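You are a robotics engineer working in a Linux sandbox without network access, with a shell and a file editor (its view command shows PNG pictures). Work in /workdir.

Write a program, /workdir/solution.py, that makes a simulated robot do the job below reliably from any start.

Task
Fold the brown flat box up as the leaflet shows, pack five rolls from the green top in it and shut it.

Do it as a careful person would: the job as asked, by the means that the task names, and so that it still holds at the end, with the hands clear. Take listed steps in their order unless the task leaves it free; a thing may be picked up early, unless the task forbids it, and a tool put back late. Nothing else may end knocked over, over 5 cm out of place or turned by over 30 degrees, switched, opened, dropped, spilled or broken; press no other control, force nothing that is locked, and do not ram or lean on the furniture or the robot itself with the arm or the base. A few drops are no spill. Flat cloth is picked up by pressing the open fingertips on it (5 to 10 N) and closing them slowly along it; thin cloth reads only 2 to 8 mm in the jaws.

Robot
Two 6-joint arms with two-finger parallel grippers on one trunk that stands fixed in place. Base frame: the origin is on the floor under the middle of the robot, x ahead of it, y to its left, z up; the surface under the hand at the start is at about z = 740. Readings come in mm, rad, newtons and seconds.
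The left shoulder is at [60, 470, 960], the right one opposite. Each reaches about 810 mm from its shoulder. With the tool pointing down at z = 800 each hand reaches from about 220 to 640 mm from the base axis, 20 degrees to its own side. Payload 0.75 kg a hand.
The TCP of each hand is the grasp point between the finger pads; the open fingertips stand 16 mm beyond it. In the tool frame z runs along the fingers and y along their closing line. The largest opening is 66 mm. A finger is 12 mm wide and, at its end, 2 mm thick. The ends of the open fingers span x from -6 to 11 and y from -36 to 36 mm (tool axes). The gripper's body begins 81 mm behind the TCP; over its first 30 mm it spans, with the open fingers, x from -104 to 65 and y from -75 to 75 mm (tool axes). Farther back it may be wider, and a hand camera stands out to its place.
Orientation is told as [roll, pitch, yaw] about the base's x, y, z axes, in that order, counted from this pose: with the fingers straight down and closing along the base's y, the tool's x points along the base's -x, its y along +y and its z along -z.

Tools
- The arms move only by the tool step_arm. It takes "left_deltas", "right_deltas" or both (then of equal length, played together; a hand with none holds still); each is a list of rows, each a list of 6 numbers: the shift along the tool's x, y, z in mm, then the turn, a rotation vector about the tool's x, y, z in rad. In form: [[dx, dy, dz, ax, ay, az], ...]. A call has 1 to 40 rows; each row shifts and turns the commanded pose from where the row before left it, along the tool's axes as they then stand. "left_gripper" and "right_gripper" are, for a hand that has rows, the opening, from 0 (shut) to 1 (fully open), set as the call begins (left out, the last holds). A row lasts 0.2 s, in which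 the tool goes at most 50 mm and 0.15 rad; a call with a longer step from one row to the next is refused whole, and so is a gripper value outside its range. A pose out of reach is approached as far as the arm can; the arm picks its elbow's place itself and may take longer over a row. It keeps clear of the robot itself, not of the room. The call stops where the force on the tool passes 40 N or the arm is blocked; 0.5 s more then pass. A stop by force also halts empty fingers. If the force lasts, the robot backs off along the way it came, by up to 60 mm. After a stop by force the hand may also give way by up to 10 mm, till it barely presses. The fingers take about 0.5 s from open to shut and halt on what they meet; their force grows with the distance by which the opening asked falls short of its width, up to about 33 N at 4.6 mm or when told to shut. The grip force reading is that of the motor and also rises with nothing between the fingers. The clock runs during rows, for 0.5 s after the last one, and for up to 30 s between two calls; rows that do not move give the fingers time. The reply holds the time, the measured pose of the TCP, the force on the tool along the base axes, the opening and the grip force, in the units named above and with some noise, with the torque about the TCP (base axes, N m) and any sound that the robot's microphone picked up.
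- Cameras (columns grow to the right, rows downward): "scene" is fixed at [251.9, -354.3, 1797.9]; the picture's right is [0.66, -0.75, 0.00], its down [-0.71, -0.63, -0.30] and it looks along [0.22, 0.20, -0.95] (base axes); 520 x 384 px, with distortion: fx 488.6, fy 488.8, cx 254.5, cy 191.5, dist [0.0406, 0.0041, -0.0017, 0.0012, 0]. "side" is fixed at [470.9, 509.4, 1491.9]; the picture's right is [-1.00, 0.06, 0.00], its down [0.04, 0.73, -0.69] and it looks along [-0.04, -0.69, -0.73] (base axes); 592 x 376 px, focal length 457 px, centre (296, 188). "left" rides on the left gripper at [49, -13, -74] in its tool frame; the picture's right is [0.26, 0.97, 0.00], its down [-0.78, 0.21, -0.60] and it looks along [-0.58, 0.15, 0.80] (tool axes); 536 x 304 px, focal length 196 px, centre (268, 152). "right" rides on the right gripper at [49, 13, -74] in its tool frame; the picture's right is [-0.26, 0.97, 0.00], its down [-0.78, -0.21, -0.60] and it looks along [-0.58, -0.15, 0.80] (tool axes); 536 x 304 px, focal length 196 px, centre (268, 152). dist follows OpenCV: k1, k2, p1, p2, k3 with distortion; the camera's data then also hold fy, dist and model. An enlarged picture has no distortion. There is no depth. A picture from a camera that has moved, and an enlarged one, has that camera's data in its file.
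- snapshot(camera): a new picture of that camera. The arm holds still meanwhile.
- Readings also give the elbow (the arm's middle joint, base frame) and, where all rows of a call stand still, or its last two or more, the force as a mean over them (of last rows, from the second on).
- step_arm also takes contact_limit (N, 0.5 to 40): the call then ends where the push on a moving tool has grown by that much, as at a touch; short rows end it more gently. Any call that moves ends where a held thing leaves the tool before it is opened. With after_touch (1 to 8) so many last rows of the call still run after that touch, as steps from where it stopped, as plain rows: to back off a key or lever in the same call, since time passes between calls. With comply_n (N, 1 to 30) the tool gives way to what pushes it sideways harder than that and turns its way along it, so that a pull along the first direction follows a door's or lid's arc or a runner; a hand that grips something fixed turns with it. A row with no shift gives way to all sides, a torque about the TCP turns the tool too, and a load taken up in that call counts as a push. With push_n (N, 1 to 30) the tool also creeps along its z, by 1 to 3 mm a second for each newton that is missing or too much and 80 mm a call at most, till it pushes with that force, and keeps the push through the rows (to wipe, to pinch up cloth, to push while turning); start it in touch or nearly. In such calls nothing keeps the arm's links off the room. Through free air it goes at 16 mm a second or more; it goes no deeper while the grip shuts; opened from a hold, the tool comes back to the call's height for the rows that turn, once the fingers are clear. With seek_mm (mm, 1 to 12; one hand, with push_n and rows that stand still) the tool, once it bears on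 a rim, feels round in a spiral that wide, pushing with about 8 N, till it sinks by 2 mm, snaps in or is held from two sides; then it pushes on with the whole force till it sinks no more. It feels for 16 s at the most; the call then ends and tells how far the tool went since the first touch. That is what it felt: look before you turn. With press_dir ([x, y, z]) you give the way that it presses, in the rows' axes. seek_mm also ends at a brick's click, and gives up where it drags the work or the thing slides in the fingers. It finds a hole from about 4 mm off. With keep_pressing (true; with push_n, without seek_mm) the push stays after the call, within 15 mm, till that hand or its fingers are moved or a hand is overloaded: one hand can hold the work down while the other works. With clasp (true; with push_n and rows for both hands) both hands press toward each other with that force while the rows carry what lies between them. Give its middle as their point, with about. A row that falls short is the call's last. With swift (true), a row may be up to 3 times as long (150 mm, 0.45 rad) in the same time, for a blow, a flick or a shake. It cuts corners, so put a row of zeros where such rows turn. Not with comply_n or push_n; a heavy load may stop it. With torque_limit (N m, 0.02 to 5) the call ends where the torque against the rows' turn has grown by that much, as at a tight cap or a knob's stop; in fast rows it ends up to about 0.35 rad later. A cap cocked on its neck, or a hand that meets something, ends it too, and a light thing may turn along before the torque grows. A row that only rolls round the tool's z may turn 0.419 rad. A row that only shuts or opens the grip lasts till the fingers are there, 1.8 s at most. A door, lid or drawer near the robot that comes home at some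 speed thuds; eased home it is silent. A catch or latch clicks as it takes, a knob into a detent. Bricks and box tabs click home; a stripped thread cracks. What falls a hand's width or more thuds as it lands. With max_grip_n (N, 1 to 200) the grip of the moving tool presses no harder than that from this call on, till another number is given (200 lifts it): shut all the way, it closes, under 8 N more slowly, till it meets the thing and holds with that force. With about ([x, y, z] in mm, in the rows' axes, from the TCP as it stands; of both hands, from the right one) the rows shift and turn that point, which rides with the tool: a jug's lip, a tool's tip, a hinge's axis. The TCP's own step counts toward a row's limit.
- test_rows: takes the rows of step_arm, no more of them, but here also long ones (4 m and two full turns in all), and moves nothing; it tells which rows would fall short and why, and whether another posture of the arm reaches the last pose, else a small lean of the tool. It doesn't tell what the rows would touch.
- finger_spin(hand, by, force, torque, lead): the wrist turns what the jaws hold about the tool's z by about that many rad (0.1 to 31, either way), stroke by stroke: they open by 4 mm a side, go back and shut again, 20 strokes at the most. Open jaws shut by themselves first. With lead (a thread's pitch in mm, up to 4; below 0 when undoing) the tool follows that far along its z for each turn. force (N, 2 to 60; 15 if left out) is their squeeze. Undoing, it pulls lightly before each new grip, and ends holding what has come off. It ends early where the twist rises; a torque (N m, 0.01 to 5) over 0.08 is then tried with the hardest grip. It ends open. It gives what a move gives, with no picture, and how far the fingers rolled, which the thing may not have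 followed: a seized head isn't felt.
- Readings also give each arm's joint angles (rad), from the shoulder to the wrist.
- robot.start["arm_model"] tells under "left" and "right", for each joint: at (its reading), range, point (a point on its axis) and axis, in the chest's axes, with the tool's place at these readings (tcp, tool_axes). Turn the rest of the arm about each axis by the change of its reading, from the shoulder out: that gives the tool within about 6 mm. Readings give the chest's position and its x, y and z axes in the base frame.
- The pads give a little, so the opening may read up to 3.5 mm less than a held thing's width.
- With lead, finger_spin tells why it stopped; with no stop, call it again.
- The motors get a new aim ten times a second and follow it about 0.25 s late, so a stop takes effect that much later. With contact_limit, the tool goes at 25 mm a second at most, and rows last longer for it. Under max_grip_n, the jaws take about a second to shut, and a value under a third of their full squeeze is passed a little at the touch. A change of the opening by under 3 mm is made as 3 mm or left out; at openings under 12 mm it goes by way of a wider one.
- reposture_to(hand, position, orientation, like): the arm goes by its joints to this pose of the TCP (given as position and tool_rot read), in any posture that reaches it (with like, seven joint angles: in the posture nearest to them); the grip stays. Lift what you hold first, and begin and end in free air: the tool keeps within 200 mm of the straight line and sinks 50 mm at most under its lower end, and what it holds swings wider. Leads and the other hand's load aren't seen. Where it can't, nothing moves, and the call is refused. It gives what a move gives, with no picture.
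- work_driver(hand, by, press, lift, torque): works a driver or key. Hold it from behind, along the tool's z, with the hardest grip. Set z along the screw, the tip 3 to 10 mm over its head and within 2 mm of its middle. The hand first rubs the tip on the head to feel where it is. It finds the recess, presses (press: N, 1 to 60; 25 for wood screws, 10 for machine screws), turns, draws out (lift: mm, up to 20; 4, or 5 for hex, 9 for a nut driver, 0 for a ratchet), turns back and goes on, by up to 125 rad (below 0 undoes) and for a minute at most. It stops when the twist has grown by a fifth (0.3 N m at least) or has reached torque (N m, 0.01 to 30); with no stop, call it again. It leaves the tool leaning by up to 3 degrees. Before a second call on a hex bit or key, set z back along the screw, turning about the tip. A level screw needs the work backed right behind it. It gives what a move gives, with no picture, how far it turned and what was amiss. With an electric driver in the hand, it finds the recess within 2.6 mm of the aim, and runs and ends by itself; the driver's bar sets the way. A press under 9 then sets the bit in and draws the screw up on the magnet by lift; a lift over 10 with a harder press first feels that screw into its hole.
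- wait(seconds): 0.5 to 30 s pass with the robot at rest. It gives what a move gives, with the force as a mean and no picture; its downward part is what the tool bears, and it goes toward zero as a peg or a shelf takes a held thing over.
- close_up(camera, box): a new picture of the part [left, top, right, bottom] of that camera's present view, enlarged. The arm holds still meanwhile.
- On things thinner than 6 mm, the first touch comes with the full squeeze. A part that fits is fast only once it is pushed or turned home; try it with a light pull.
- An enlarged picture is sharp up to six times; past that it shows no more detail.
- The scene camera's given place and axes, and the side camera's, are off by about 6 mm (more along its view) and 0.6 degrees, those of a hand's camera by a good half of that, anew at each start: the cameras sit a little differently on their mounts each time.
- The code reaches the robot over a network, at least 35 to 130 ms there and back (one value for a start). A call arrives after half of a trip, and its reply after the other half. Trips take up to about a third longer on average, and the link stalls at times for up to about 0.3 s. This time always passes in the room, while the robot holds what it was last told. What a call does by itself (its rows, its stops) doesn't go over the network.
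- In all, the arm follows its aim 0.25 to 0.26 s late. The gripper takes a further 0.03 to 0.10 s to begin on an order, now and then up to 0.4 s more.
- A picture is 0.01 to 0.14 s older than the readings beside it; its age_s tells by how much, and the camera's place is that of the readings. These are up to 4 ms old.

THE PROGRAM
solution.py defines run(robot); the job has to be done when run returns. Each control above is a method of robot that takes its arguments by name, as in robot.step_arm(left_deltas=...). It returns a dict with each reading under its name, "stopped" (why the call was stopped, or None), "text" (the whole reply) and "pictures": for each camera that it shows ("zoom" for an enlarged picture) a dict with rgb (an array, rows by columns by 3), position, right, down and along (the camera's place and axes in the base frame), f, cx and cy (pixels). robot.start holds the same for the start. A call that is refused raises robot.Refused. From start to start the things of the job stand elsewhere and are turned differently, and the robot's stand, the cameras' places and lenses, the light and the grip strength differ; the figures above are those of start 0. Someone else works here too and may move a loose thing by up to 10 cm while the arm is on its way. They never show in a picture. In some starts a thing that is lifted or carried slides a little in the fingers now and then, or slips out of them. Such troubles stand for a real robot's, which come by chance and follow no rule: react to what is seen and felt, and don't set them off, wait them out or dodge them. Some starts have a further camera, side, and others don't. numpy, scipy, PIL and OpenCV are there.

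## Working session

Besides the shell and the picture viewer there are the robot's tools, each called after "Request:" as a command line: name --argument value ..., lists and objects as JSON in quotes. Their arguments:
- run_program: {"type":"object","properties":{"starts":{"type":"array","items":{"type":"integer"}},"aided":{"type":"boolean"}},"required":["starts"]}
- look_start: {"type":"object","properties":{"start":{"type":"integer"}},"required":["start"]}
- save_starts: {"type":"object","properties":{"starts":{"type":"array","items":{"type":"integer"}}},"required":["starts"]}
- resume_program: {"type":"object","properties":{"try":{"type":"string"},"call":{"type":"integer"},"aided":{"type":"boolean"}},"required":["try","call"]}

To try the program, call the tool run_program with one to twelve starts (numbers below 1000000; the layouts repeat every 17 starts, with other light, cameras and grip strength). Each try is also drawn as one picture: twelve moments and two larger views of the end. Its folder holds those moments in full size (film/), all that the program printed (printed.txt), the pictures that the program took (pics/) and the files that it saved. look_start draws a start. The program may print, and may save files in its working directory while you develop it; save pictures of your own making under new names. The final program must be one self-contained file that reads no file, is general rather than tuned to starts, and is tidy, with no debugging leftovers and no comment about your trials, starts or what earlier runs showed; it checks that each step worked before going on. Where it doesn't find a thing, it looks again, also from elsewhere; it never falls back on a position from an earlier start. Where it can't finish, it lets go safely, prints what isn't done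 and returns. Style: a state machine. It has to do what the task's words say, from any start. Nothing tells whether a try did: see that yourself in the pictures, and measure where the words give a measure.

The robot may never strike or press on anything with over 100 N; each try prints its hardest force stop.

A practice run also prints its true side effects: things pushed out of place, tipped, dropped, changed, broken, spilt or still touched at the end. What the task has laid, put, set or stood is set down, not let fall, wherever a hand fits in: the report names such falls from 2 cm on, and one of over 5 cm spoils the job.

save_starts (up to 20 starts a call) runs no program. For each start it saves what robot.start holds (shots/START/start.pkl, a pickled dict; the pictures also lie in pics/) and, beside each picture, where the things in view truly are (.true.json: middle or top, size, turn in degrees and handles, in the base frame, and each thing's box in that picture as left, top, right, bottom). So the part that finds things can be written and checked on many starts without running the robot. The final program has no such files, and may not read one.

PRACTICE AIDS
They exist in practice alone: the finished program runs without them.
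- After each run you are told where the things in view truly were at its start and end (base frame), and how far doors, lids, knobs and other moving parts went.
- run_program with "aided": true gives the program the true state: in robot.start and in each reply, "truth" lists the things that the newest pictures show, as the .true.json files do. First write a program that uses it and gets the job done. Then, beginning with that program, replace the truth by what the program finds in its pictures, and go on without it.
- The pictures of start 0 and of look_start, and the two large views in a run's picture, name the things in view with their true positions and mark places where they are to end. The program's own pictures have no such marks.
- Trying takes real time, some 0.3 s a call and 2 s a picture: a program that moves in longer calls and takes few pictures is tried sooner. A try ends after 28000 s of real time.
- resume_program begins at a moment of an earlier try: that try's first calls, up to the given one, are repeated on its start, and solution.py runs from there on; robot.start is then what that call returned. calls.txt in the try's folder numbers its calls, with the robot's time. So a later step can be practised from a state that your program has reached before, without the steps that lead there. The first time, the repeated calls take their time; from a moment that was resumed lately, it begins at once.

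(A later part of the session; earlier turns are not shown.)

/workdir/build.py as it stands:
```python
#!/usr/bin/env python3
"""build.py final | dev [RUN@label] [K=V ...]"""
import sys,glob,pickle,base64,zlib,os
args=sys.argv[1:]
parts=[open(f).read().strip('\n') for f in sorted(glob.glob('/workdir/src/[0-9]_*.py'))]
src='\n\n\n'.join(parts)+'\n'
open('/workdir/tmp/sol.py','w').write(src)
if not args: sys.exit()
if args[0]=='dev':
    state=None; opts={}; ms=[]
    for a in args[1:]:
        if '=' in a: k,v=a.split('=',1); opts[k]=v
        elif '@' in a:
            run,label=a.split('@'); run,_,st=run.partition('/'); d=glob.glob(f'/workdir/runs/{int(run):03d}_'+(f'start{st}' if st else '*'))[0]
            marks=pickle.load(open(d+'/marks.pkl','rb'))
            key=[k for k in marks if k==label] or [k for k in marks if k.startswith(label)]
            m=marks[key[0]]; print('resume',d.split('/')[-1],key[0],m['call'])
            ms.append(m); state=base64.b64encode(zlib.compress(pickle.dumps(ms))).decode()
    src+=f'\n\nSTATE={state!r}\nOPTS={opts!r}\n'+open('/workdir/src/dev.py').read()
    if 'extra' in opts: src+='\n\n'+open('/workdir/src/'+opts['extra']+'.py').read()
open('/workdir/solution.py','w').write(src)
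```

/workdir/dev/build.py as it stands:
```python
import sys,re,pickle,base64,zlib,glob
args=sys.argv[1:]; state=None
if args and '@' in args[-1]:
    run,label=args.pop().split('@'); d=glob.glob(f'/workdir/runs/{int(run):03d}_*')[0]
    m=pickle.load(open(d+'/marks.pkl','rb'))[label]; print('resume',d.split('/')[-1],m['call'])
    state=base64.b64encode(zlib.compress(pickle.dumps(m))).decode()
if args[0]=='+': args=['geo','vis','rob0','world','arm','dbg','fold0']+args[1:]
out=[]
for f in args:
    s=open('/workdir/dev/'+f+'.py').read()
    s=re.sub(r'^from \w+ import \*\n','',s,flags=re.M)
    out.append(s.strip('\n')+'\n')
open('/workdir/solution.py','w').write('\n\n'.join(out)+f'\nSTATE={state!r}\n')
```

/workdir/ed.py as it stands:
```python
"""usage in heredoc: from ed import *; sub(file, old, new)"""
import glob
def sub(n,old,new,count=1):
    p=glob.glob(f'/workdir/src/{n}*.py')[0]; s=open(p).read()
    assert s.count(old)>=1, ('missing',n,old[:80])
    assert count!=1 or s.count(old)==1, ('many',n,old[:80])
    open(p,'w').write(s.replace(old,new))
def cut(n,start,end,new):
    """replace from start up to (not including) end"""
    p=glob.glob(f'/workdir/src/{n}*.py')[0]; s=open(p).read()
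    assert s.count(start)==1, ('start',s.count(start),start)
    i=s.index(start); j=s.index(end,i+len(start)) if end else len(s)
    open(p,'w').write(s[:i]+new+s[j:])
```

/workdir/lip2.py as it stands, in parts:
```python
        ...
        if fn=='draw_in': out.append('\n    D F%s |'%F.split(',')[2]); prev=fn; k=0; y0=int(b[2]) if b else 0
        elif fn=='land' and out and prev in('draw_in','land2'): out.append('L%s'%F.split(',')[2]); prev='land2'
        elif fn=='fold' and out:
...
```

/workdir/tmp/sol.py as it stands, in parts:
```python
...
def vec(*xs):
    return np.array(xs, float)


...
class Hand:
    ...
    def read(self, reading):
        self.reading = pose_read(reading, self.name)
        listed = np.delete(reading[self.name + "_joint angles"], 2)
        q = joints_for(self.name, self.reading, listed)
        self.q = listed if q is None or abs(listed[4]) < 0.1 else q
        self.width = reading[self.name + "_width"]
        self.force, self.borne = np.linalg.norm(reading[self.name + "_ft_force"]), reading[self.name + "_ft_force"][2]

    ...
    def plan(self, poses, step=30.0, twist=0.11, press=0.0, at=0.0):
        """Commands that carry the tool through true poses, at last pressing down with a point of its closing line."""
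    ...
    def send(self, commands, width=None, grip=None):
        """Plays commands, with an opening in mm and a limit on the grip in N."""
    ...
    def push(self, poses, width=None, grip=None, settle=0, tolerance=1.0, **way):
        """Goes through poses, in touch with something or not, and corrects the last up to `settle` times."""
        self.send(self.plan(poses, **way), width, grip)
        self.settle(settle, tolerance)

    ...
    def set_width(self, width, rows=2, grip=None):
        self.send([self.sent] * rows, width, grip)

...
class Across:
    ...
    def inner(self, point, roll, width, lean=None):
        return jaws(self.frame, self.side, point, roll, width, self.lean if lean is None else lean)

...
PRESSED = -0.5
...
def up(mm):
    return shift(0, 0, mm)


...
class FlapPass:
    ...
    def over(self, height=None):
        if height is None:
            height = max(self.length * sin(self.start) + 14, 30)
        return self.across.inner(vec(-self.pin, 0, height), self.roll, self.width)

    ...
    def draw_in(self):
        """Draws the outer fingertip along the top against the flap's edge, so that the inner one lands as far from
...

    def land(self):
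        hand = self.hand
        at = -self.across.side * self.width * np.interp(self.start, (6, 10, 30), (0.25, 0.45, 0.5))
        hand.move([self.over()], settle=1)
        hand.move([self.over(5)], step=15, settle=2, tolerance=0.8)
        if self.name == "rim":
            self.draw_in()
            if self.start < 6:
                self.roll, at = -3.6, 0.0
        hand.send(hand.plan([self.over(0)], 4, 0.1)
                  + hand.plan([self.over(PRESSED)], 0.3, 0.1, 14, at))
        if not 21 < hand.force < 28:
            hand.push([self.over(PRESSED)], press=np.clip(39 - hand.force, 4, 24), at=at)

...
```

```bash
cd /workdir && python3 - <<'E'
from ed import *
sub(5,'''            self.draw_in()
            if self.start < 6:
                self.roll, at = -3.6, 0.0
        hand.send(hand.plan([self.over(0)], 4, 0.1)
                  + hand.plan([self.over(PRESSED)], 0.3, 0.1, 14, at))
''','''            self.draw_in()
        if self.name == "rim" and self.start < 6:
            self.catch_edge(at)
        else:
            hand.send(hand.plan([self.over(0)], 4, 0.1) + hand.plan([self.over(PRESSED)], 0.3, 0.1, 14, at))
''')
sub(5,'''    def land(self):
''','''    def catch_edge(self, at):
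        """Closes lightly on the flat edge while the outer fingertip bears on the top, then loads the inner one."""
        hand = self.hand
        low = self.across.inner(vec(-self.pin, 0, PRESSED), -3.6, self.width)
        hand.send(hand.plan([up(-PRESSED) @ low], 4, 0.1) + hand.plan([low], 0.3, 0.1, 14))
        hand.set_width(self.width - 7, rows=1, grip=3)
        hand.push([self.over(PRESSED)], twist=0.01, press=14, at=at)

    def land(self):
''')
E
python3 - <<'E'
import re
p='/workdir/lip2.py'; s=open(p).read()
s=s.replace("elif fn=='land' and out and prev in('draw_in','land2'): out.append('L%s'%F.split(',')[2]); prev='land2'","elif fn in('land','catch_edge') and out and prev in('draw_in','land2'): out.append('%s%s/%s'%(fn[0].upper(),F.split(',')[2],w)); prev='land2'")
open(p,'w').write(s)
E
./build.py dev truth=0 setbacks=3 stop=back_ears
```

```text
(no output)
```

Request:
run_program --starts '[182,173,183,205,208,218,178,201]' --aided true

```text
start 182: the program ran to its end; ended at 463 s after 301 calls; force stops 0; side effects: none; picture: runs/116_start182/film.png
truly, at the start (base frame, mm): brown flat box middle [404.0, -219.0, 741.0], turned 168.0 degrees; roll middle [339.0, 84.0, 750.0], turned -14.0 degrees; brown flat box inside top [404.0, -221.0, 743.0], turned 168.0 degrees; roll middle [298.0, -11.0, 750.0], turned -103.0 degrees; roll middle [433.0, 36.0, 750.0], turned 9.0 degrees; roll middle [454.0, 170.0, 750.0], turned 45.0 degrees; roll middle [556.0, 2.0, 750.0], turned 101.0 degrees; brown flat box inner wall middle [438.0, -55.0, 741.0], turned to -0.0 degrees (shut 90.0, open 0.0); brown flat box wall top middle [432.0, -84.0, 741.0], turned to -0.0 degrees (shut 90.0, open 0.0); brown flat box right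 side middle [274.0, -193.0, 741.0], turned to 0.0 degrees (shut 90.0, open 0.0); brown flat box front wall middle [426.0, -113.0, 741.0], turned to -0.0 degrees (shut 90.0, open 0.0); brown flat box right front ear middle [296.0, -87.0, 741.0], turned to -0.0 degrees (shut 90.0, open 0.0); brown flat box back wall middle [383.0, -325.0, 741.0], turned to -0.0 degrees (shut 90.0, open 0.0); brown flat box right back ear middle [253.0, -298.0, 741.0], turned to 0.0 degrees (shut 90.0, open 0.0); brown flat box left side middle [535.0, -246.0, 741.0], turned to 0.0 degrees (shut 90.0, open 0.0); brown flat box left front ear middle [556.0, -141.0, 741.0], turned to -0.0 degrees (shut 90.0, open 0.0)
truly, at the end (base frame, mm): brown flat box middle [404.0, -269.0, 742.0], turned -176.0 degrees; roll middle [284.0, 212.0, 750.0], turned -9.0 degrees; brown flat box inside top [404.0, -271.0, 743.0], turned -176.0 degrees; roll middle [354.0, 208.0, 750.0], turned 11.0 degrees; roll middle [413.0, 221.0, 750.0], turned 124.0 degrees; roll middle [504.0, 212.0, 750.0], turned -45.0 degrees; roll middle [454.0, 170.0, 750.0], turned 45.0 degrees; brown flat box right front ear middle [285.0, -169.0, 767.0], turned to 0.2 degrees (shut 90.0, open 0.0); brown flat box front wall middle [397.0, -161.0, 742.0], turned to -0.1 degrees (shut 90.0, open 0.0); brown flat box right side middle [291.0, -276.0, 767.0], turned to 75.8 degrees (shut 90.0, open 0.0); brown flat box wall top middle [396.0, -132.0, 743.0], turned to 19.6 degrees (shut 90.0, open 0.0); brown flat box inner wall middle [394.0, -104.0, 752.0], turned to -0.7 degrees (shut 90.0, open 0.0); brown flat box left front ear middle [511.0, -155.0, 767.0], turned to 0.2 degrees (shut 90.0, open 0.0); brown flat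 box left side middle [518.0, -262.0, 767.0], turned to 73.3 degrees (shut 90.0, open 0.0); brown flat box right back ear middle [298.0, -384.0, 767.0], turned to 0.4 degrees (shut 90.0, open 0.0); brown flat box back wall middle [411.0, -377.0, 741.0], turned to 0.0 degrees (shut 90.0, open 0.0)
truly, parts that move: brown flat box inner wall turns from 90 (shut) to 0 (open) degrees: -0 at the start, -1.3 to 15 on the way, -0.7 at the end; brown flat box wall top turns from 90 (shut) to 0 (open) degrees: -0 at the start, -0.1 to 44.4 on the way, 19.6 at the end; brown flat box right side turns from 90 (shut) to 0 (open) degrees: 0 at the start, 0 to 141.9 on the way, 75.8 at the end; brown flat box front wall turns from 90 (shut) to 0 (open) degrees: -0 at the start, -0.9 to 1.2 on the way, -0.1 at the end; brown flat box right front ear turns from 90 (shut) to 0 (open) degrees: -0 at the start, -15 to 0.3 on the way, 0.2 at the end; brown flat box back wall turns from 90 (shut) to 0 (open) degrees: -0 at the start, -0 to 0.3 on the way, 0 at the end; brown flat box right back ear turns from 90 (shut) to 0 (open) degrees: 0 at the start, -15 to 0.4 on the way, 0.4 at the end; brown flat box left side turns from 90 (shut) to 0 (open) degrees: 0 at the start, 0 to 139.4 on the way, 73.3 at the end

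start 173: the program ran to its end; ended at 420 s after 287 calls; force stops 0; side effects: none; picture: runs/116_start173/film.png
truly, at the start (base frame, mm): brown flat box middle [439.0, -175.0, 741.0], turned -178.0 degrees; roll middle [385.0, 89.0, 750.0], turned -90.0 degrees; brown flat box inside top [439.0, -176.0, 743.0], turned -178.0 degrees; roll middle [476.0, 84.0, 750.0], turned 18.0 degrees; roll middle [625.0, 83.0, 750.0], turned 81.0 degrees; roll middle [556.0, 180.0, 750.0], turned 83.0 degrees; roll middle [418.0, 168.0, 750.0], turned -23.0 degrees; brown flat box right front ear middle [303.0, -71.0, 741.0], turned to -0.0 degrees (shut 90.0, open 0.0); brown flat box right side middle [306.0, -179.0, 741.0], turned to 0.0 degrees (shut 90.0, open 0.0); brown flat box front wall middle [436.0, -66.0, 741.0], turned to -0.0 degrees (shut 90.0, open 0.0); brown flat box wall top middle [435.0, -37.0, 741.0], turned to -0.0 degrees (shut 90.0, open 0.0); brown flat box inner wall middle [434.0, -7.0, 741.0], turned to -0.0 degrees (shut 90.0, open 0.0); brown flat box right back ear middle [309.0, -286.0, 741.0], turned to 0.0 degrees (shut 90.0, open 0.0); brown flat box back wall middle [442.0, -283.0, 741.0], turned to -0.0 degrees (shut 90.0, open 0.0); brown flat box left front ear middle [568.0, -63.0, 741.0], turned to -0.0 degrees (shut 90.0, open 0.0); brown flat box left side middle [572.0, -171.0, 741.0], turned to 0.0 degrees (shut 90.0, open 0.0)
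truly, at the end (base frame, mm): brown flat box middle [402.0, -292.0, 742.0], turned -172.0 degrees; roll middle [334.0, 209.0, 750.0], turned -84.0 degrees; brown flat box inside top [402.0, -294.0, 743.0], turned -172.0 degrees; roll middle [469.0, 209.0, 750.0], turned 53.0 degrees; roll middle [393.0, 229.0, 750.0], turned 89.0 degrees; roll middle [556.0, 180.0, 750.0], turned 83.0 degrees; roll middle [418.0, 168.0, 750.0], turned -23.0 degrees; brown flat box right front ear middle [272.0, -201.0, 766.0], turned to -1.0 degrees (shut 90.0, open 0.0); brown flat box right side middle [287.0, -308.0, 767.0], turned to 69.5 degrees (shut 90.0, open 0.0); brown flat box front wall middle [387.0, -185.0, 742.0], turned to -0.1 degrees (shut 90.0, open 0.0); brown flat box wall top middle [383.0, -155.0, 743.0], turned to 20.8 degrees (shut 90.0, open 0.0); brown flat box inner wall middle [379.0, -128.0, 753.0], turned to -0.3 degrees (shut 90.0, open 0.0); brown flat box left front ear middle [500.0, -170.0, 767.0], turned to -1.2 degrees (shut 90.0, open 0.0); brown flat box left side middle [514.0, -277.0, 767.0], turned to 74.1 degrees (shut 90.0, open 0.0); brown flat box right back ear middle [301.0, -414.0, 766.0], turned to -1.1 degrees (shut 90.0, open 0.0); brown flat box back wall middle [416.0, -399.0, 741.0], turned to 0.0 degrees (shut 90.0, open 0.0)
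truly, parts that move: brown flat box right front ear turns from 90 (shut) to 0 (open) degrees: -0 at the start, -1.3 to -0 on the way, -1 at the end; brown flat box right side turns from 90 (shut) to 0 (open) degrees: 0 at the start, 0 to 129.4 on the way, 69.5 at the end; brown flat box front wall turns from 90 (shut) to 0 (open) degrees: -0 at the start, -1.6 to 0.3 on the way, -0.1 at the end; brown flat box wall top turns from 90 (shut) to 0 (open) degrees: -0 at the start, -0.1 to 48 on the way, 20.8 at the end; brown flat box inner wall turns from 90 (shut) to 0 (open) degrees: -0 at the start, -1.4 to 14.8 on the way, -0.3 at the end; brown flat box right back ear turns from 90 (shut) to 0 (open) degrees: 0 at the start, -1.3 to 0.1 on the way, -1.1 at the end; brown flat box back wall turns from 90 (shut) to 0 (open) degrees: -0 at the start, -0 to 1.6 on the way, 0 at the end; brown flat box left front ear turns from 90 (shut) to 0 (open) degrees: -0 at the start, -13 to 0.4 on the way, -1.2 at the end

start 183: the program ran to its end; ended at 501 s after 341 calls; force stops 0; side effects: none; picture: runs/116_start183/film.png
truly, at the start (base frame, mm): brown flat box middle [479.0, -197.0, 741.0], turned 167.0 degrees; roll middle [503.0, 82.0, 750.0], turned 87.0 degrees; brown flat box inside top [478.0, -199.0, 743.0], turned 167.0 degrees; roll middle [321.0, 63.0, 750.0], turned -100.0 degrees; roll middle [521.0, 210.0, 750.0], turned 50.0 degrees; roll middle [374.0, 165.0, 750.0], turned -63.0 degrees; roll middle [406.0, 54.0, 750.0], turned 21.0 degrees; brown flat box right front ear middle [372.0, -63.0, 741.0], turned to -0.0 degrees (shut 90.0, open 0.0); brown flat box right side middle [349.0, -168.0, 741.0], turned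 to 0.0 degrees (shut 90.0, open 0.0); brown flat box inner wall middle [515.0, -34.0, 741.0], turned to -0.0 degrees (shut 90.0, open 0.0); brown flat box wall top middle [509.0, -62.0, 741.0], turned to -0.0 degrees (shut 90.0, open 0.0); brown flat box right back ear middle [325.0, -273.0, 741.0], turned to 0.0 degrees (shut 90.0, open 0.0); brown flat box front wall middle [502.0, -92.0, 741.0], turned to -0.0 degrees (shut 90.0, open 0.0); brown flat box back wall middle [455.0, -303.0, 741.0], turned to -0.0 degrees (shut 90.0, open 0.0); brown flat box right lid wing middle [312.0, -380.0, 741.0], turned to 0.0 degrees (shut 90.0, open 0.0)
truly, at the end (base frame, mm): brown flat box middle [448.0, -288.0, 742.0], turned -174.0 degrees; roll middle [290.0, 209.0, 750.0], turned -67.0 degrees; brown flat box inside top [448.0, -289.0, 743.0], turned -174.0 degrees; roll middle [353.0, 212.0, 750.0], turned 90.0 degrees; roll middle [421.0, 210.0, 750.0], turned -79.0 degrees; roll middle [584.0, 210.0, 750.0], turned 46.0 degrees; roll middle [521.0, 210.0, 750.0], turned 50.0 degrees; brown flat box right front ear middle [322.0, -193.0, 767.0], turned to -0.3 degrees (shut 90.0, open 0.0); brown flat box right side middle [334.0, -300.0, 767.0], turned to 72.3 degrees (shut 90.0, open 0.0); brown flat box front wall middle [436.0, -180.0, 742.0], turned to -0.0 degrees (shut 90.0, open 0.0); brown flat box wall top middle [433.0, -150.0, 743.0], turned to 18.2 degrees (shut 90.0, open 0.0); brown flat box inner wall middle [430.0, -124.0, 754.0], turned to 5.6 degrees (shut 90.0, open 0.0); brown flat box left front ear middle [549.0, -168.0, 767.0], turned to 0.4 degrees (shut 90.0, open 0.0); brown flat box left side middle [561.0, -275.0, 767.0], turned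 to 74.5 degrees (shut 90.0, open 0.0); brown flat box right back ear middle [346.0, -407.0, 767.0], turned to -0.3 degrees (shut 90.0, open 0.0); brown flat box back wall middle [460.0, -395.0, 741.0], turned to 0.0 degrees (shut 90.0, open 0.0)
truly, parts that move: brown flat box right front ear turns from 90 (shut) to 0 (open) degrees: -0 at the start, -6.5 to 0.1 on the way, -0.3 at the end; brown flat box right side turns from 90 (shut) to 0 (open) degrees: 0 at the start, 0 to 137.9 on the way, 72.3 at the end; brown flat box inner wall turns from 90 (shut) to 0 (open) degrees: -0 at the start, -0.1 to 21.4 on the way, 5.6 at the end; brown flat box wall top turns from 90 (shut) to 0 (open) degrees: -0 at the start, -0.1 to 42.4 on the way, 18.2 at the end; brown flat box right back ear turns from 90 (shut) to 0 (open) degrees: 0 at the start, -6.5 to 0.1 on the way, -0.3 at the end; brown flat box front wall turns from 90 (shut) to 0 (open) degrees: -0 at the start, -0.2 to 1 on the way, -0 at the end; brown flat box back wall turns from 90 (shut) to 0 (open) degrees: -0 at the start, -0 to 0.9 on the way, 0 at the end; brown flat box right lid wing turns from 90 (shut) to 0 (open) degrees: 0 at the start, 0 to 0.2 on the way, 0.2 at the end

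start 205: the program ran to its end; ended at 518 s after 357 calls; force stops 0; side effects: none; picture: runs/116_start205/film.png
truly, at the start (base frame, mm): brown flat box middle [531.0, -317.0, 741.0], turned 179.0 degrees; roll middle [351.0, 13.0, 750.0], turned -102.0 degrees; brown flat box inside top [531.0, -319.0, 743.0], turned 179.0 degrees; roll middle [556.0, 134.0, 750.0], turned 54.0 degrees; roll middle [578.0, -17.0, 750.0], turned 122.0 degrees; roll middle [490.0, -44.0, 750.0], turned -22.0 degrees; roll middle [433.0, 121.0, 750.0], turned -58.0 degrees; brown flat box right front ear middle [401.0, -207.0, 741.0], turned to -0.0 degrees (shut 90.0, open 0.0); brown flat box right side middle [398.0, -314.0, 741.0], turned to 0.0 degrees (shut 90.0, open 0.0); brown flat box front wall middle [534.0, -209.0, 741.0], turned to -0.0 degrees (shut 90.0, open 0.0); brown flat box wall top middle [534.0, -179.0, 741.0], turned to -0.0 degrees (shut 90.0, open 0.0); brown flat box right back ear middle [396.0, -422.0, 741.0], turned to 0.0 degrees (shut 90.0, open 0.0); brown flat box inner wall middle [535.0, -150.0, 741.0], turned to -0.0 degrees (shut 90.0, open 0.0); brown flat box back wall middle [529.0, -425.0, 741.0], turned to -0.0 degrees (shut 90.0, open 0.0); brown flat box left front ear middle [667.0, -212.0, 741.0], turned to -0.0 degrees (shut 90.0, open 0.0); brown flat box left side middle [665.0, -320.0, 741.0], turned to 0.0 degrees (shut 90.0, open 0.0)
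truly, at the end (base frame, mm): brown flat box middle [436.0, -280.0, 742.0], turned -172.0 degrees; roll middle [330.0, 214.0, 750.0], turned 45.0 degrees; brown flat box inside top [437.0, -282.0, 743.0], turned -172.0 degrees; roll middle [395.0, 215.0, 750.0], turned -52.0 degrees; roll middle [461.0, 214.0, 750.0], turned -78.0 degrees; roll middle [523.0, 216.0, 750.0], turned 163.0 degrees; roll middle [592.0, 216.0, 750.0], turned 0.0 degrees; brown flat box right front ear middle [308.0, -189.0, 767.0], turned to -3.3 degrees (shut 90.0, open 0.0); brown flat box front wall middle [422.0, -173.0, 742.0], turned to -0.1 degrees (shut 90.0, open 0.0); brown flat box right side middle [324.0, -295.0, 767.0], turned to 74.2 degrees (shut 90.0, open 0.0); brown flat box wall top middle [418.0, -144.0, 743.0], turned to 22.2 degrees (shut 90.0, open 0.0); brown flat box inner wall middle [415.0, -117.0, 755.0], turned to 2.6 degrees (shut 90.0, open 0.0); brown flat box left front ear middle [537.0, -159.0, 767.0], turned to -12.1 degrees (shut 90.0, open 0.0); brown flat box left side middle [545.0, -266.0, 768.0], turned to 82.9 degrees (shut 90.0, open 0.0); brown flat box right back ear middle [336.0, -402.0, 767.0], turned to -3.2 degrees (shut 90.0, open 0.0); brown flat box back wall middle [451.0, -388.0, 741.0], turned to 0.0 degrees (shut 90.0, open 0.0)
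truly, parts that move: brown flat box right front ear turns from 90 (shut) to 0 (open) degrees: -0 at the start, -19 to -0 on the way, -3.3 at the end; brown flat box right side turns from 90 (shut) to 0 (open) degrees: 0 at the start, 0 to 143.5 on the way, 74.2 at the end; brown flat box front wall turns from 90 (shut) to 0 (open) degrees: -0 at the start, -0.2 to 1.4 on the way, -0.1 at the end; brown flat box wall top turns from 90 (shut) to 0 (open) degrees: -0 at the start, -0 to 49.4 on the way, 22.2 at the end; brown flat box right back ear turns from 90 (shut) to 0 (open) degrees: 0 at the start, -19 to 0.2 on the way, -3.2 at the end; brown flat box inner wall turns from 90 (shut) to 0 (open) degrees: -0 at the start, -0 to 16.3 on the way, 2.6 at the end; brown flat box back wall turns from 90 (shut) to 0 (open) degrees: -0 at the start, -0.5 to 2.4 on the way, 0 at the end; brown flat box left front ear turns from 90 (shut) to 0 (open) degrees: -0 at the start, -32.2 to 0.1 on the way, -12.1 at the end

start 208: the program ran to its end; ended at 503 s after 329 calls; force stops 0; side effects: none; picture: runs/116_start208/film.png
truly, at the start (base frame, mm): brown flat box middle [448.0, -245.0, 741.0], turned -153.0 degrees; roll middle [291.0, 26.0, 750.0], turned -94.0 degrees; brown flat box inside top [449.0, -246.0, 743.0], turned -153.0 degrees; roll middle [322.0, 142.0, 750.0], turned -15.0 degrees; roll middle [461.0, 38.0, 750.0], turned -16.0 degrees; roll middle [487.0, 123.0, 750.0], turned 118.0 degrees; roll middle [460.0, 256.0, 750.0], turned 69.0 degrees; brown flat box wall top middle [385.0, -122.0, 741.0], turned to -0.0 degrees (shut 90.0, open 0.0); brown flat box inner wall middle [372.0, -96.0, 741.0], turned to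 -0.0 degrees (shut 90.0, open 0.0); brown flat box front wall middle [399.0, -148.0, 741.0], turned to -0.0 degrees (shut 90.0, open 0.0); brown flat box right front ear middle [281.0, -210.0, 741.0], turned to -0.0 degrees (shut 90.0, open 0.0); brown flat box right side middle [330.0, -306.0, 741.0], turned to 0.0 degrees (shut 90.0, open 0.0); brown flat box left front ear middle [517.0, -88.0, 741.0], turned to -0.0 degrees (shut 90.0, open 0.0); brown flat box left side middle [567.0, -184.0, 741.0], turned to 0.0 degrees (shut 90.0, open 0.0); brown flat box right back ear middle [379.0, -401.0, 741.0], turned to 0.0 degrees (shut 90.0, open 0.0); brown flat box back wall middle [498.0, -341.0, 741.0], turned to -0.0 degrees (shut 90.0, open 0.0)
truly, at the end (base frame, mm): brown flat box middle [401.0, -283.0, 742.0], turned -177.0 degrees; roll middle [290.0, 211.0, 750.0], turned -12.0 degrees; brown flat box inside top [401.0, -285.0, 743.0], turned -177.0 degrees; roll middle [356.0, 213.0, 750.0], turned 113.0 degrees; roll middle [422.0, 198.0, 750.0], turned 34.0 degrees; roll middle [511.0, 207.0, 750.0], turned -59.0 degrees; roll middle [460.0, 256.0, 750.0], turned 69.0 degrees; brown flat box right front ear middle [282.0, -181.0, 767.0], turned to -0.3 degrees (shut 90.0, open 0.0); brown flat box front wall middle [396.0, -175.0, 742.0], turned to -0.1 degrees (shut 90.0, open 0.0); brown flat box right side middle [287.0, -289.0, 767.0], turned to 73.1 degrees (shut 90.0, open 0.0); brown flat box wall top middle [394.0, -145.0, 743.0], turned to 20.3 degrees (shut 90.0, open 0.0); brown flat box inner wall middle [393.0, -118.0, 753.0], turned to 0.1 degrees (shut 90.0, open 0.0); brown flat box left front ear middle [509.0, -170.0, 767.0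], turned to 0.0 degrees (shut 90.0, open 0.0); brown flat box left side middle [514.0, -278.0, 767.0], turned to 75.4 degrees (shut 90.0, open 0.0); brown flat box right back ear middle [292.0, -396.0, 767.0], turned to -0.3 degrees (shut 90.0, open 0.0); brown flat box back wall middle [406.0, -391.0, 741.0], turned to 0.0 degrees (shut 90.0, open 0.0)
truly, parts that move: brown flat box wall top turns from 90 (shut) to 0 (open) degrees: -0 at the start, -0.1 to 47.4 on the way, 20.3 at the end; brown flat box inner wall turns from 90 (shut) to 0 (open) degrees: -0 at the start, -1.3 to 14.8 on the way, 0.1 at the end; brown flat box front wall turns from 90 (shut) to 0 (open) degrees: -0 at the start, -1.2 to 0.4 on the way, -0.1 at the end; brown flat box right front ear turns from 90 (shut) to 0 (open) degrees: -0 at the start, -6.8 to -0 on the way, -0.3 at the end; brown flat box right side turns from 90 (shut) to 0 (open) degrees: 0 at the start, 0 to 137.9 on the way, 73.1 at the end; brown flat box left front ear turns from 90 (shut) to 0 (open) degrees: -0 at the start, -10.5 to 0.2 on the way, 0 at the end; brown flat box left side turns from 90 (shut) to 0 (open) degrees: 0 at the start, 0 to 139.6 on the way, 75.4 at the end; brown flat box right back ear turns from 90 (shut) to 0 (open) degrees: 0 at the start, -6.8 to 0.1 on the way, -0.3 at the end

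start 218: the program ran to its end; ended at 478 s after 331 calls; force stops 0; side effects: none; picture: runs/116_start218/film.png
truly, at the start (base frame, mm): brown flat box middle [433.0, -153.0, 741.0], turned 178.0 degrees; roll middle [395.0, 122.0, 750.0], turned -10.0 degrees; brown flat box inside top [433.0, -155.0, 743.0], turned 178.0 degrees; roll middle [313.0, 135.0, 750.0], turned -79.0 degrees; roll middle [551.0, 142.0, 750.0], turned 119.0 degrees; roll middle [476.0, 227.0, 750.0], turned 94.0 degrees; roll middle [361.0, 245.0, 750.0], turned -70.0 degrees; brown flat box right side middle [300.0, -148.0, 741.0], turned to 0.0 degrees (shut 90.0, open 0.0); brown flat box right front ear middle [305.0, -40.0, 741.0], turned to -0.0 degrees (shut 90.0, open 0.0); brown flat box front wall middle [438.0, -45.0, 741.0], turned to -0.0 degrees (shut 90.0, open 0.0); brown flat box right back ear middle [296.0, -255.0, 741.0], turned to 0.0 degrees (shut 90.0, open 0.0); brown flat box wall top middle [439.0, -15.0, 741.0], turned to -0.0 degrees (shut 90.0, open 0.0); brown flat box back wall middle [429.0, -261.0, 741.0], turned to -0.0 degrees (shut 90.0, open 0.0); brown flat box inner wall middle [440.0, 14.0, 741.0], turned to -0.0 degrees (shut 90.0, open 0.0); brown flat box left side middle [566.0, -158.0, 741.0], turned to 0.0 degrees (shut 90.0, open 0.0); brown flat box right lid wing middle [302.0, -363.0, 741.0], turned to 0.0 degrees (shut 90.0, open 0.0)
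truly, at the end (base frame, mm): brown flat box middle [442.0, -284.0, 742.0], turned -174.0 degrees; roll middle [280.0, 211.0, 750.0], turned 104.0 degrees; brown flat box inside top [442.0, -285.0, 743.0], turned -174.0 degrees; roll middle [412.0, 203.0, 750.0], turned -52.0 degrees; roll middle [338.0, 183.0, 750.0], turned 47.0 degrees; roll middle [476.0, 227.0, 750.0], turned 94.0 degrees; roll middle [361.0, 245.0, 750.0], turned -70.0 degrees; brown flat box right front ear middle [317.0, -189.0, 767.0], turned to 0.2 degrees (shut 90.0, open 0.0); brown flat box front wall middle [430.0, -176.0, 742.0], turned to -0.1 degrees (shut 90.0, open 0.0); brown flat box right side middle [328.0, -296.0, 767.0], turned to 73.5 degrees (shut 90.0, open 0.0); brown flat box wall top middle [427.0, -146.0, 742.0], turned to 15.1 degrees (shut 90.0, open 0.0); brown flat box inner wall middle [425.0, -119.0, 753.0], turned to 8.0 degrees (shut 90.0, open 0.0); brown flat box left front ear middle [544.0, -165.0, 767.0], turned to 0.1 degrees (shut 90.0, open 0.0); brown flat box left side middle [555.0, -272.0, 767.0], turned to 73.9 degrees (shut 90.0, open 0.0); brown flat box right back ear middle [340.0, -403.0, 767.0], turned to 0.2 degrees (shut 90.0, open 0.0); brown flat box back wall middle [453.0, -391.0, 741.0], turned to 0.0 degrees (shut 90.0, open 0.0)
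truly, parts that move: brown flat box right side turns from 90 (shut) to 0 (open) degrees: 0 at the start, 0 to 139.3 on the way, 73.5 at the end; brown flat box right front ear turns from 90 (shut) to 0 (open) degrees: -0 at the start, -9.5 to 0.3 on the way, 0.2 at the end; brown flat box front wall turns from 90 (shut) to 0 (open) degrees: -0 at the start, -0.2 to 0.8 on the way, -0.1 at the end; brown flat box right back ear turns from 90 (shut) to 0 (open) degrees: 0 at the start, -9.5 to 0.3 on the way, 0.2 at the end; brown flat box wall top turns from 90 (shut) to 0 (open) degrees: -0 at the start, -0.1 to 39 on the way, 15.1 at the end; brown flat box back wall turns from 90 (shut) to 0 (open) degrees: -0 at the start, -0.4 to 1.7 on the way, 0 at the end; brown flat box inner wall turns from 90 (shut) to 0 (open) degrees: -0 at the start, -0.1 to 27 on the way, 8 at the end; brown flat box left side turns from 90 (shut) to 0 (open) degrees: 0 at the start, 0 to 139.1 on the way, 73.9 at the end

start 178: the program ran to its end; ended at 527 s after 346 calls; force stops 1, the hardest at 40 N; side effects: none; picture: runs/116_start178/film.png
truly, at the start (base frame, mm): brown flat box middle [388.0, -252.0, 741.0], turned -178.0 degrees; roll middle [541.0, 21.0, 750.0], turned 78.0 degrees; brown flat box inside top [388.0, -254.0, 743.0], turned -178.0 degrees; roll middle [358.0, 151.0, 750.0], turned -65.0 degrees; roll middle [452.0, 35.0, 750.0], turned -12.0 degrees; roll middle [493.0, 163.0, 750.0], turned 92.0 degrees; roll middle [309.0, 36.0, 750.0], turned -82.0 degrees; brown flat box front wall middle [384.0, -144.0, 741.0], turned to -0.0 degrees (shut 90.0, open 0.0); brown flat box right front ear middle [251.0, -149.0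, 741.0], turned to -0.0 degrees (shut 90.0, open 0.0); brown flat box wall top middle [383.0, -114.0, 741.0], turned to -0.0 degrees (shut 90.0, open 0.0); brown flat box inner wall middle [382.0, -85.0, 741.0], turned to -0.0 degrees (shut 90.0, open 0.0); brown flat box right side middle [255.0, -257.0, 741.0], turned to 0.0 degrees (shut 90.0, open 0.0); brown flat box left front ear middle [517.0, -140.0, 741.0], turned to -0.0 degrees (shut 90.0, open 0.0); brown flat box back wall middle [392.0, -360.0, 741.0], turned to -0.0 degrees (shut 90.0, open 0.0); brown flat box left side middle [521.0, -247.0, 741.0], turned to 0.0 degrees (shut 90.0, open 0.0); brown flat box right back ear middle [259.0, -364.0, 741.0], turned to 0.0 degrees (shut 90.0, open 0.0)
truly, at the end (base frame, mm): brown flat box middle [416.0, -286.0, 742.0], turned -173.0 degrees; roll middle [288.0, 207.0, 750.0], turned 78.0 degrees; brown flat box inside top [416.0, -287.0, 743.0], turned -173.0 degrees; roll middle [350.0, 212.0, 750.0], turned -60.0 degrees; roll middle [417.0, 210.0, 750.0], turned -59.0 degrees; roll middle [482.0, 213.0, 750.0], turned 49.0 degrees; roll middle [544.0, 214.0, 750.0], turned 93.0 degrees; brown flat box right front ear middle [290.0, -193.0, 768.0], turned to -0.9 degrees (shut 90.0, open 0.0); brown flat box right side middle [305.0, -300.0, 768.0], turned to 78.2 degrees (shut 90.0, open 0.0); brown flat box front wall middle [402.0, -178.0, 742.0], turned to -0.8 degrees (shut 90.0, open 0.0); brown flat box wall top middle [398.0, -149.0, 742.0], turned to 8.1 degrees (shut 90.0, open 0.0); brown flat box inner wall middle [395.0, -121.0, 752.0], turned to 13.6 degrees (shut 90.0, open 0.0); brown flat box left front ear middle [516.0, -165.0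, 768.0], turned to -8.5 degrees (shut 90.0, open 0.0); brown flat box left side middle [525.0, -272.0, 768.0], turned to 80.9 degrees (shut 90.0, open 0.0); brown flat box right back ear middle [318.0, -407.0, 767.0], turned to -0.8 degrees (shut 90.0, open 0.0); brown flat box back wall middle [429.0, -393.0, 742.0], turned to 0.2 degrees (shut 90.0, open 0.0)
truly, parts that move: brown flat box front wall turns from 90 (shut) to 0 (open) degrees: -0 at the start, -0.9 to 0.4 on the way, -0.8 at the end; brown flat box right front ear turns from 90 (shut) to 0 (open) degrees: -0 at the start, -16.2 to -0 on the way, -0.9 at the end; brown flat box wall top turns from 90 (shut) to 0 (open) degrees: -0 at the start, -0.1 to 28.1 on the way, 8.1 at the end; brown flat box inner wall turns from 90 (shut) to 0 (open) degrees: -0 at the start, -0 to 37.5 on the way, 13.6 at the end; brown flat box right side turns from 90 (shut) to 0 (open) degrees: 0 at the start, 0 to 142.2 on the way, 78.2 at the end; brown flat box left front ear turns from 90 (shut) to 0 (open) degrees: -0 at the start, -26.8 to 0.2 on the way, -8.5 at the end; brown flat box back wall turns from 90 (shut) to 0 (open) degrees: -0 at the start, -0.4 to 1.8 on the way, 0.2 at the end; brown flat box left side turns from 90 (shut) to 0 (open) degrees: 0 at the start, 0 to 146.4 on the way, 80.9 at the end

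start 201: the program ran to its end; ended at 435 s after 298 calls; force stops 0; side effects: none; picture: runs/116_start201/film.png
truly, at the start (base frame, mm): brown flat box middle [433.0, -153.0, 741.0], turned 178.0 degrees; roll middle [395.0, 122.0, 750.0], turned -10.0 degrees; brown flat box inside top [433.0, -155.0, 743.0], turned 178.0 degrees; roll middle [313.0, 135.0, 750.0], turned -79.0 degrees; roll middle [551.0, 142.0, 750.0], turned 119.0 degrees; roll middle [476.0, 227.0, 750.0], turned 94.0 degrees; roll middle [361.0, 245.0, 750.0], turned -70.0 degrees; brown flat box right side middle [300.0, -148.0, 741.0], turned to 0.0 degrees (shut 90.0, open 0.0); brown flat box right front ear middle [305.0, -40.0, 741.0], turned to -0.0 degrees (shut 90.0, open 0.0); brown flat box front wall middle [438.0, -45.0, 741.0], turned to -0.0 degrees (shut 90.0, open 0.0); brown flat box right back ear middle [296.0, -255.0, 741.0], turned to 0.0 degrees (shut 90.0, open 0.0); brown flat box wall top middle [439.0, -15.0, 741.0], turned to -0.0 degrees (shut 90.0, open 0.0); brown flat box back wall middle [429.0, -261.0, 741.0], turned to -0.0 degrees (shut 90.0, open 0.0); brown flat box inner wall middle [440.0, 14.0, 741.0], turned to -0.0 degrees (shut 90.0, open 0.0); brown flat box left side middle [566.0, -158.0, 741.0], turned to 0.0 degrees (shut 90.0, open 0.0); brown flat box left front ear middle [570.0, -51.0, 741.0], turned to -0.0 degrees (shut 90.0, open 0.0)
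truly, at the end (base frame, mm): brown flat box middle [438.0, -286.0, 742.0], turned -175.0 degrees; roll middle [284.0, 212.0, 750.0], turned 105.0 degrees; brown flat box inside top [438.0, -288.0, 743.0], turned -175.0 degrees; roll middle [414.0, 204.0, 750.0], turned -58.0 degrees; roll middle [544.0, 215.0, 750.0], turned 8.0 degrees; roll middle [476.0, 227.0, 750.0], turned 94.0 degrees; roll middle [361.0, 245.0, 750.0], turned -70.0 degrees; brown flat box right front ear middle [314.0, -190.0, 767.0], turned to 0.0 degrees (shut 90.0, open 0.0); brown flat box front wall middle [427.0, -179.0, 742.0], turned to -0.0 degrees (shut 90.0, open 0.0); brown flat box right side middle [324.0, -297.0, 767.0], turned to 73.6 degrees (shut 90.0, open 0.0); brown flat box wall top middle [425.0, -149.0, 742.0], turned to 10.8 degrees (shut 90.0, open 0.0); brown flat box inner wall middle [422.0, -122.0, 753.0], turned to 12.6 degrees (shut 90.0, open 0.0); brown flat box left front ear middle [541.0, -169.0, 767.0], turned to -1.6 degrees (shut 90.0, open 0.0); brown flat box left side middle [550.0, -276.0, 767.0], turned to 76.1 degrees (shut 90.0, open 0.0); brown flat box right back ear middle [335.0, -404.0, 767.0], turned to -0.0 degrees (shut 90.0, open 0.0); brown flat box back wall middle [448.0, -394.0, 741.0], turned to 0.0 degrees (shut 90.0, open 0.0)
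truly, parts that move: brown flat box right side turns from 90 (shut) to 0 (open) degrees: 0 at the start, 0 to 138.6 on the way, 73.6 at the end; brown flat box right front ear turns from 90 (shut) to 0 (open) degrees: -0 at the start, -8.2 to -0 on the way, 0 at the end; brown flat box front wall turns from 90 (shut) to 0 (open) degrees: -0 at the start, -0.7 to 1.9 on the way, -0 at the end; brown flat box right back ear turns from 90 (shut) to 0 (open) degrees: 0 at the start, -8.1 to 0.1 on the way, -0 at the end; brown flat box wall top turns from 90 (shut) to 0 (open) degrees: -0 at the start, -0.1 to 29.5 on the way, 10.8 at the end; brown flat box back wall turns from 90 (shut) to 0 (open) degrees: -0 at the start, -0.7 to 2.3 on the way, 0 at the end; brown flat box inner wall turns from 90 (shut) to 0 (open) degrees: -0 at the start, -0 to 35.2 on the way, 12.6 at the end; brown flat box left side turns from 90 (shut) to 0 (open) degrees: 0 at the start, 0 to 142.4 on the way, 76.1 at the end
```

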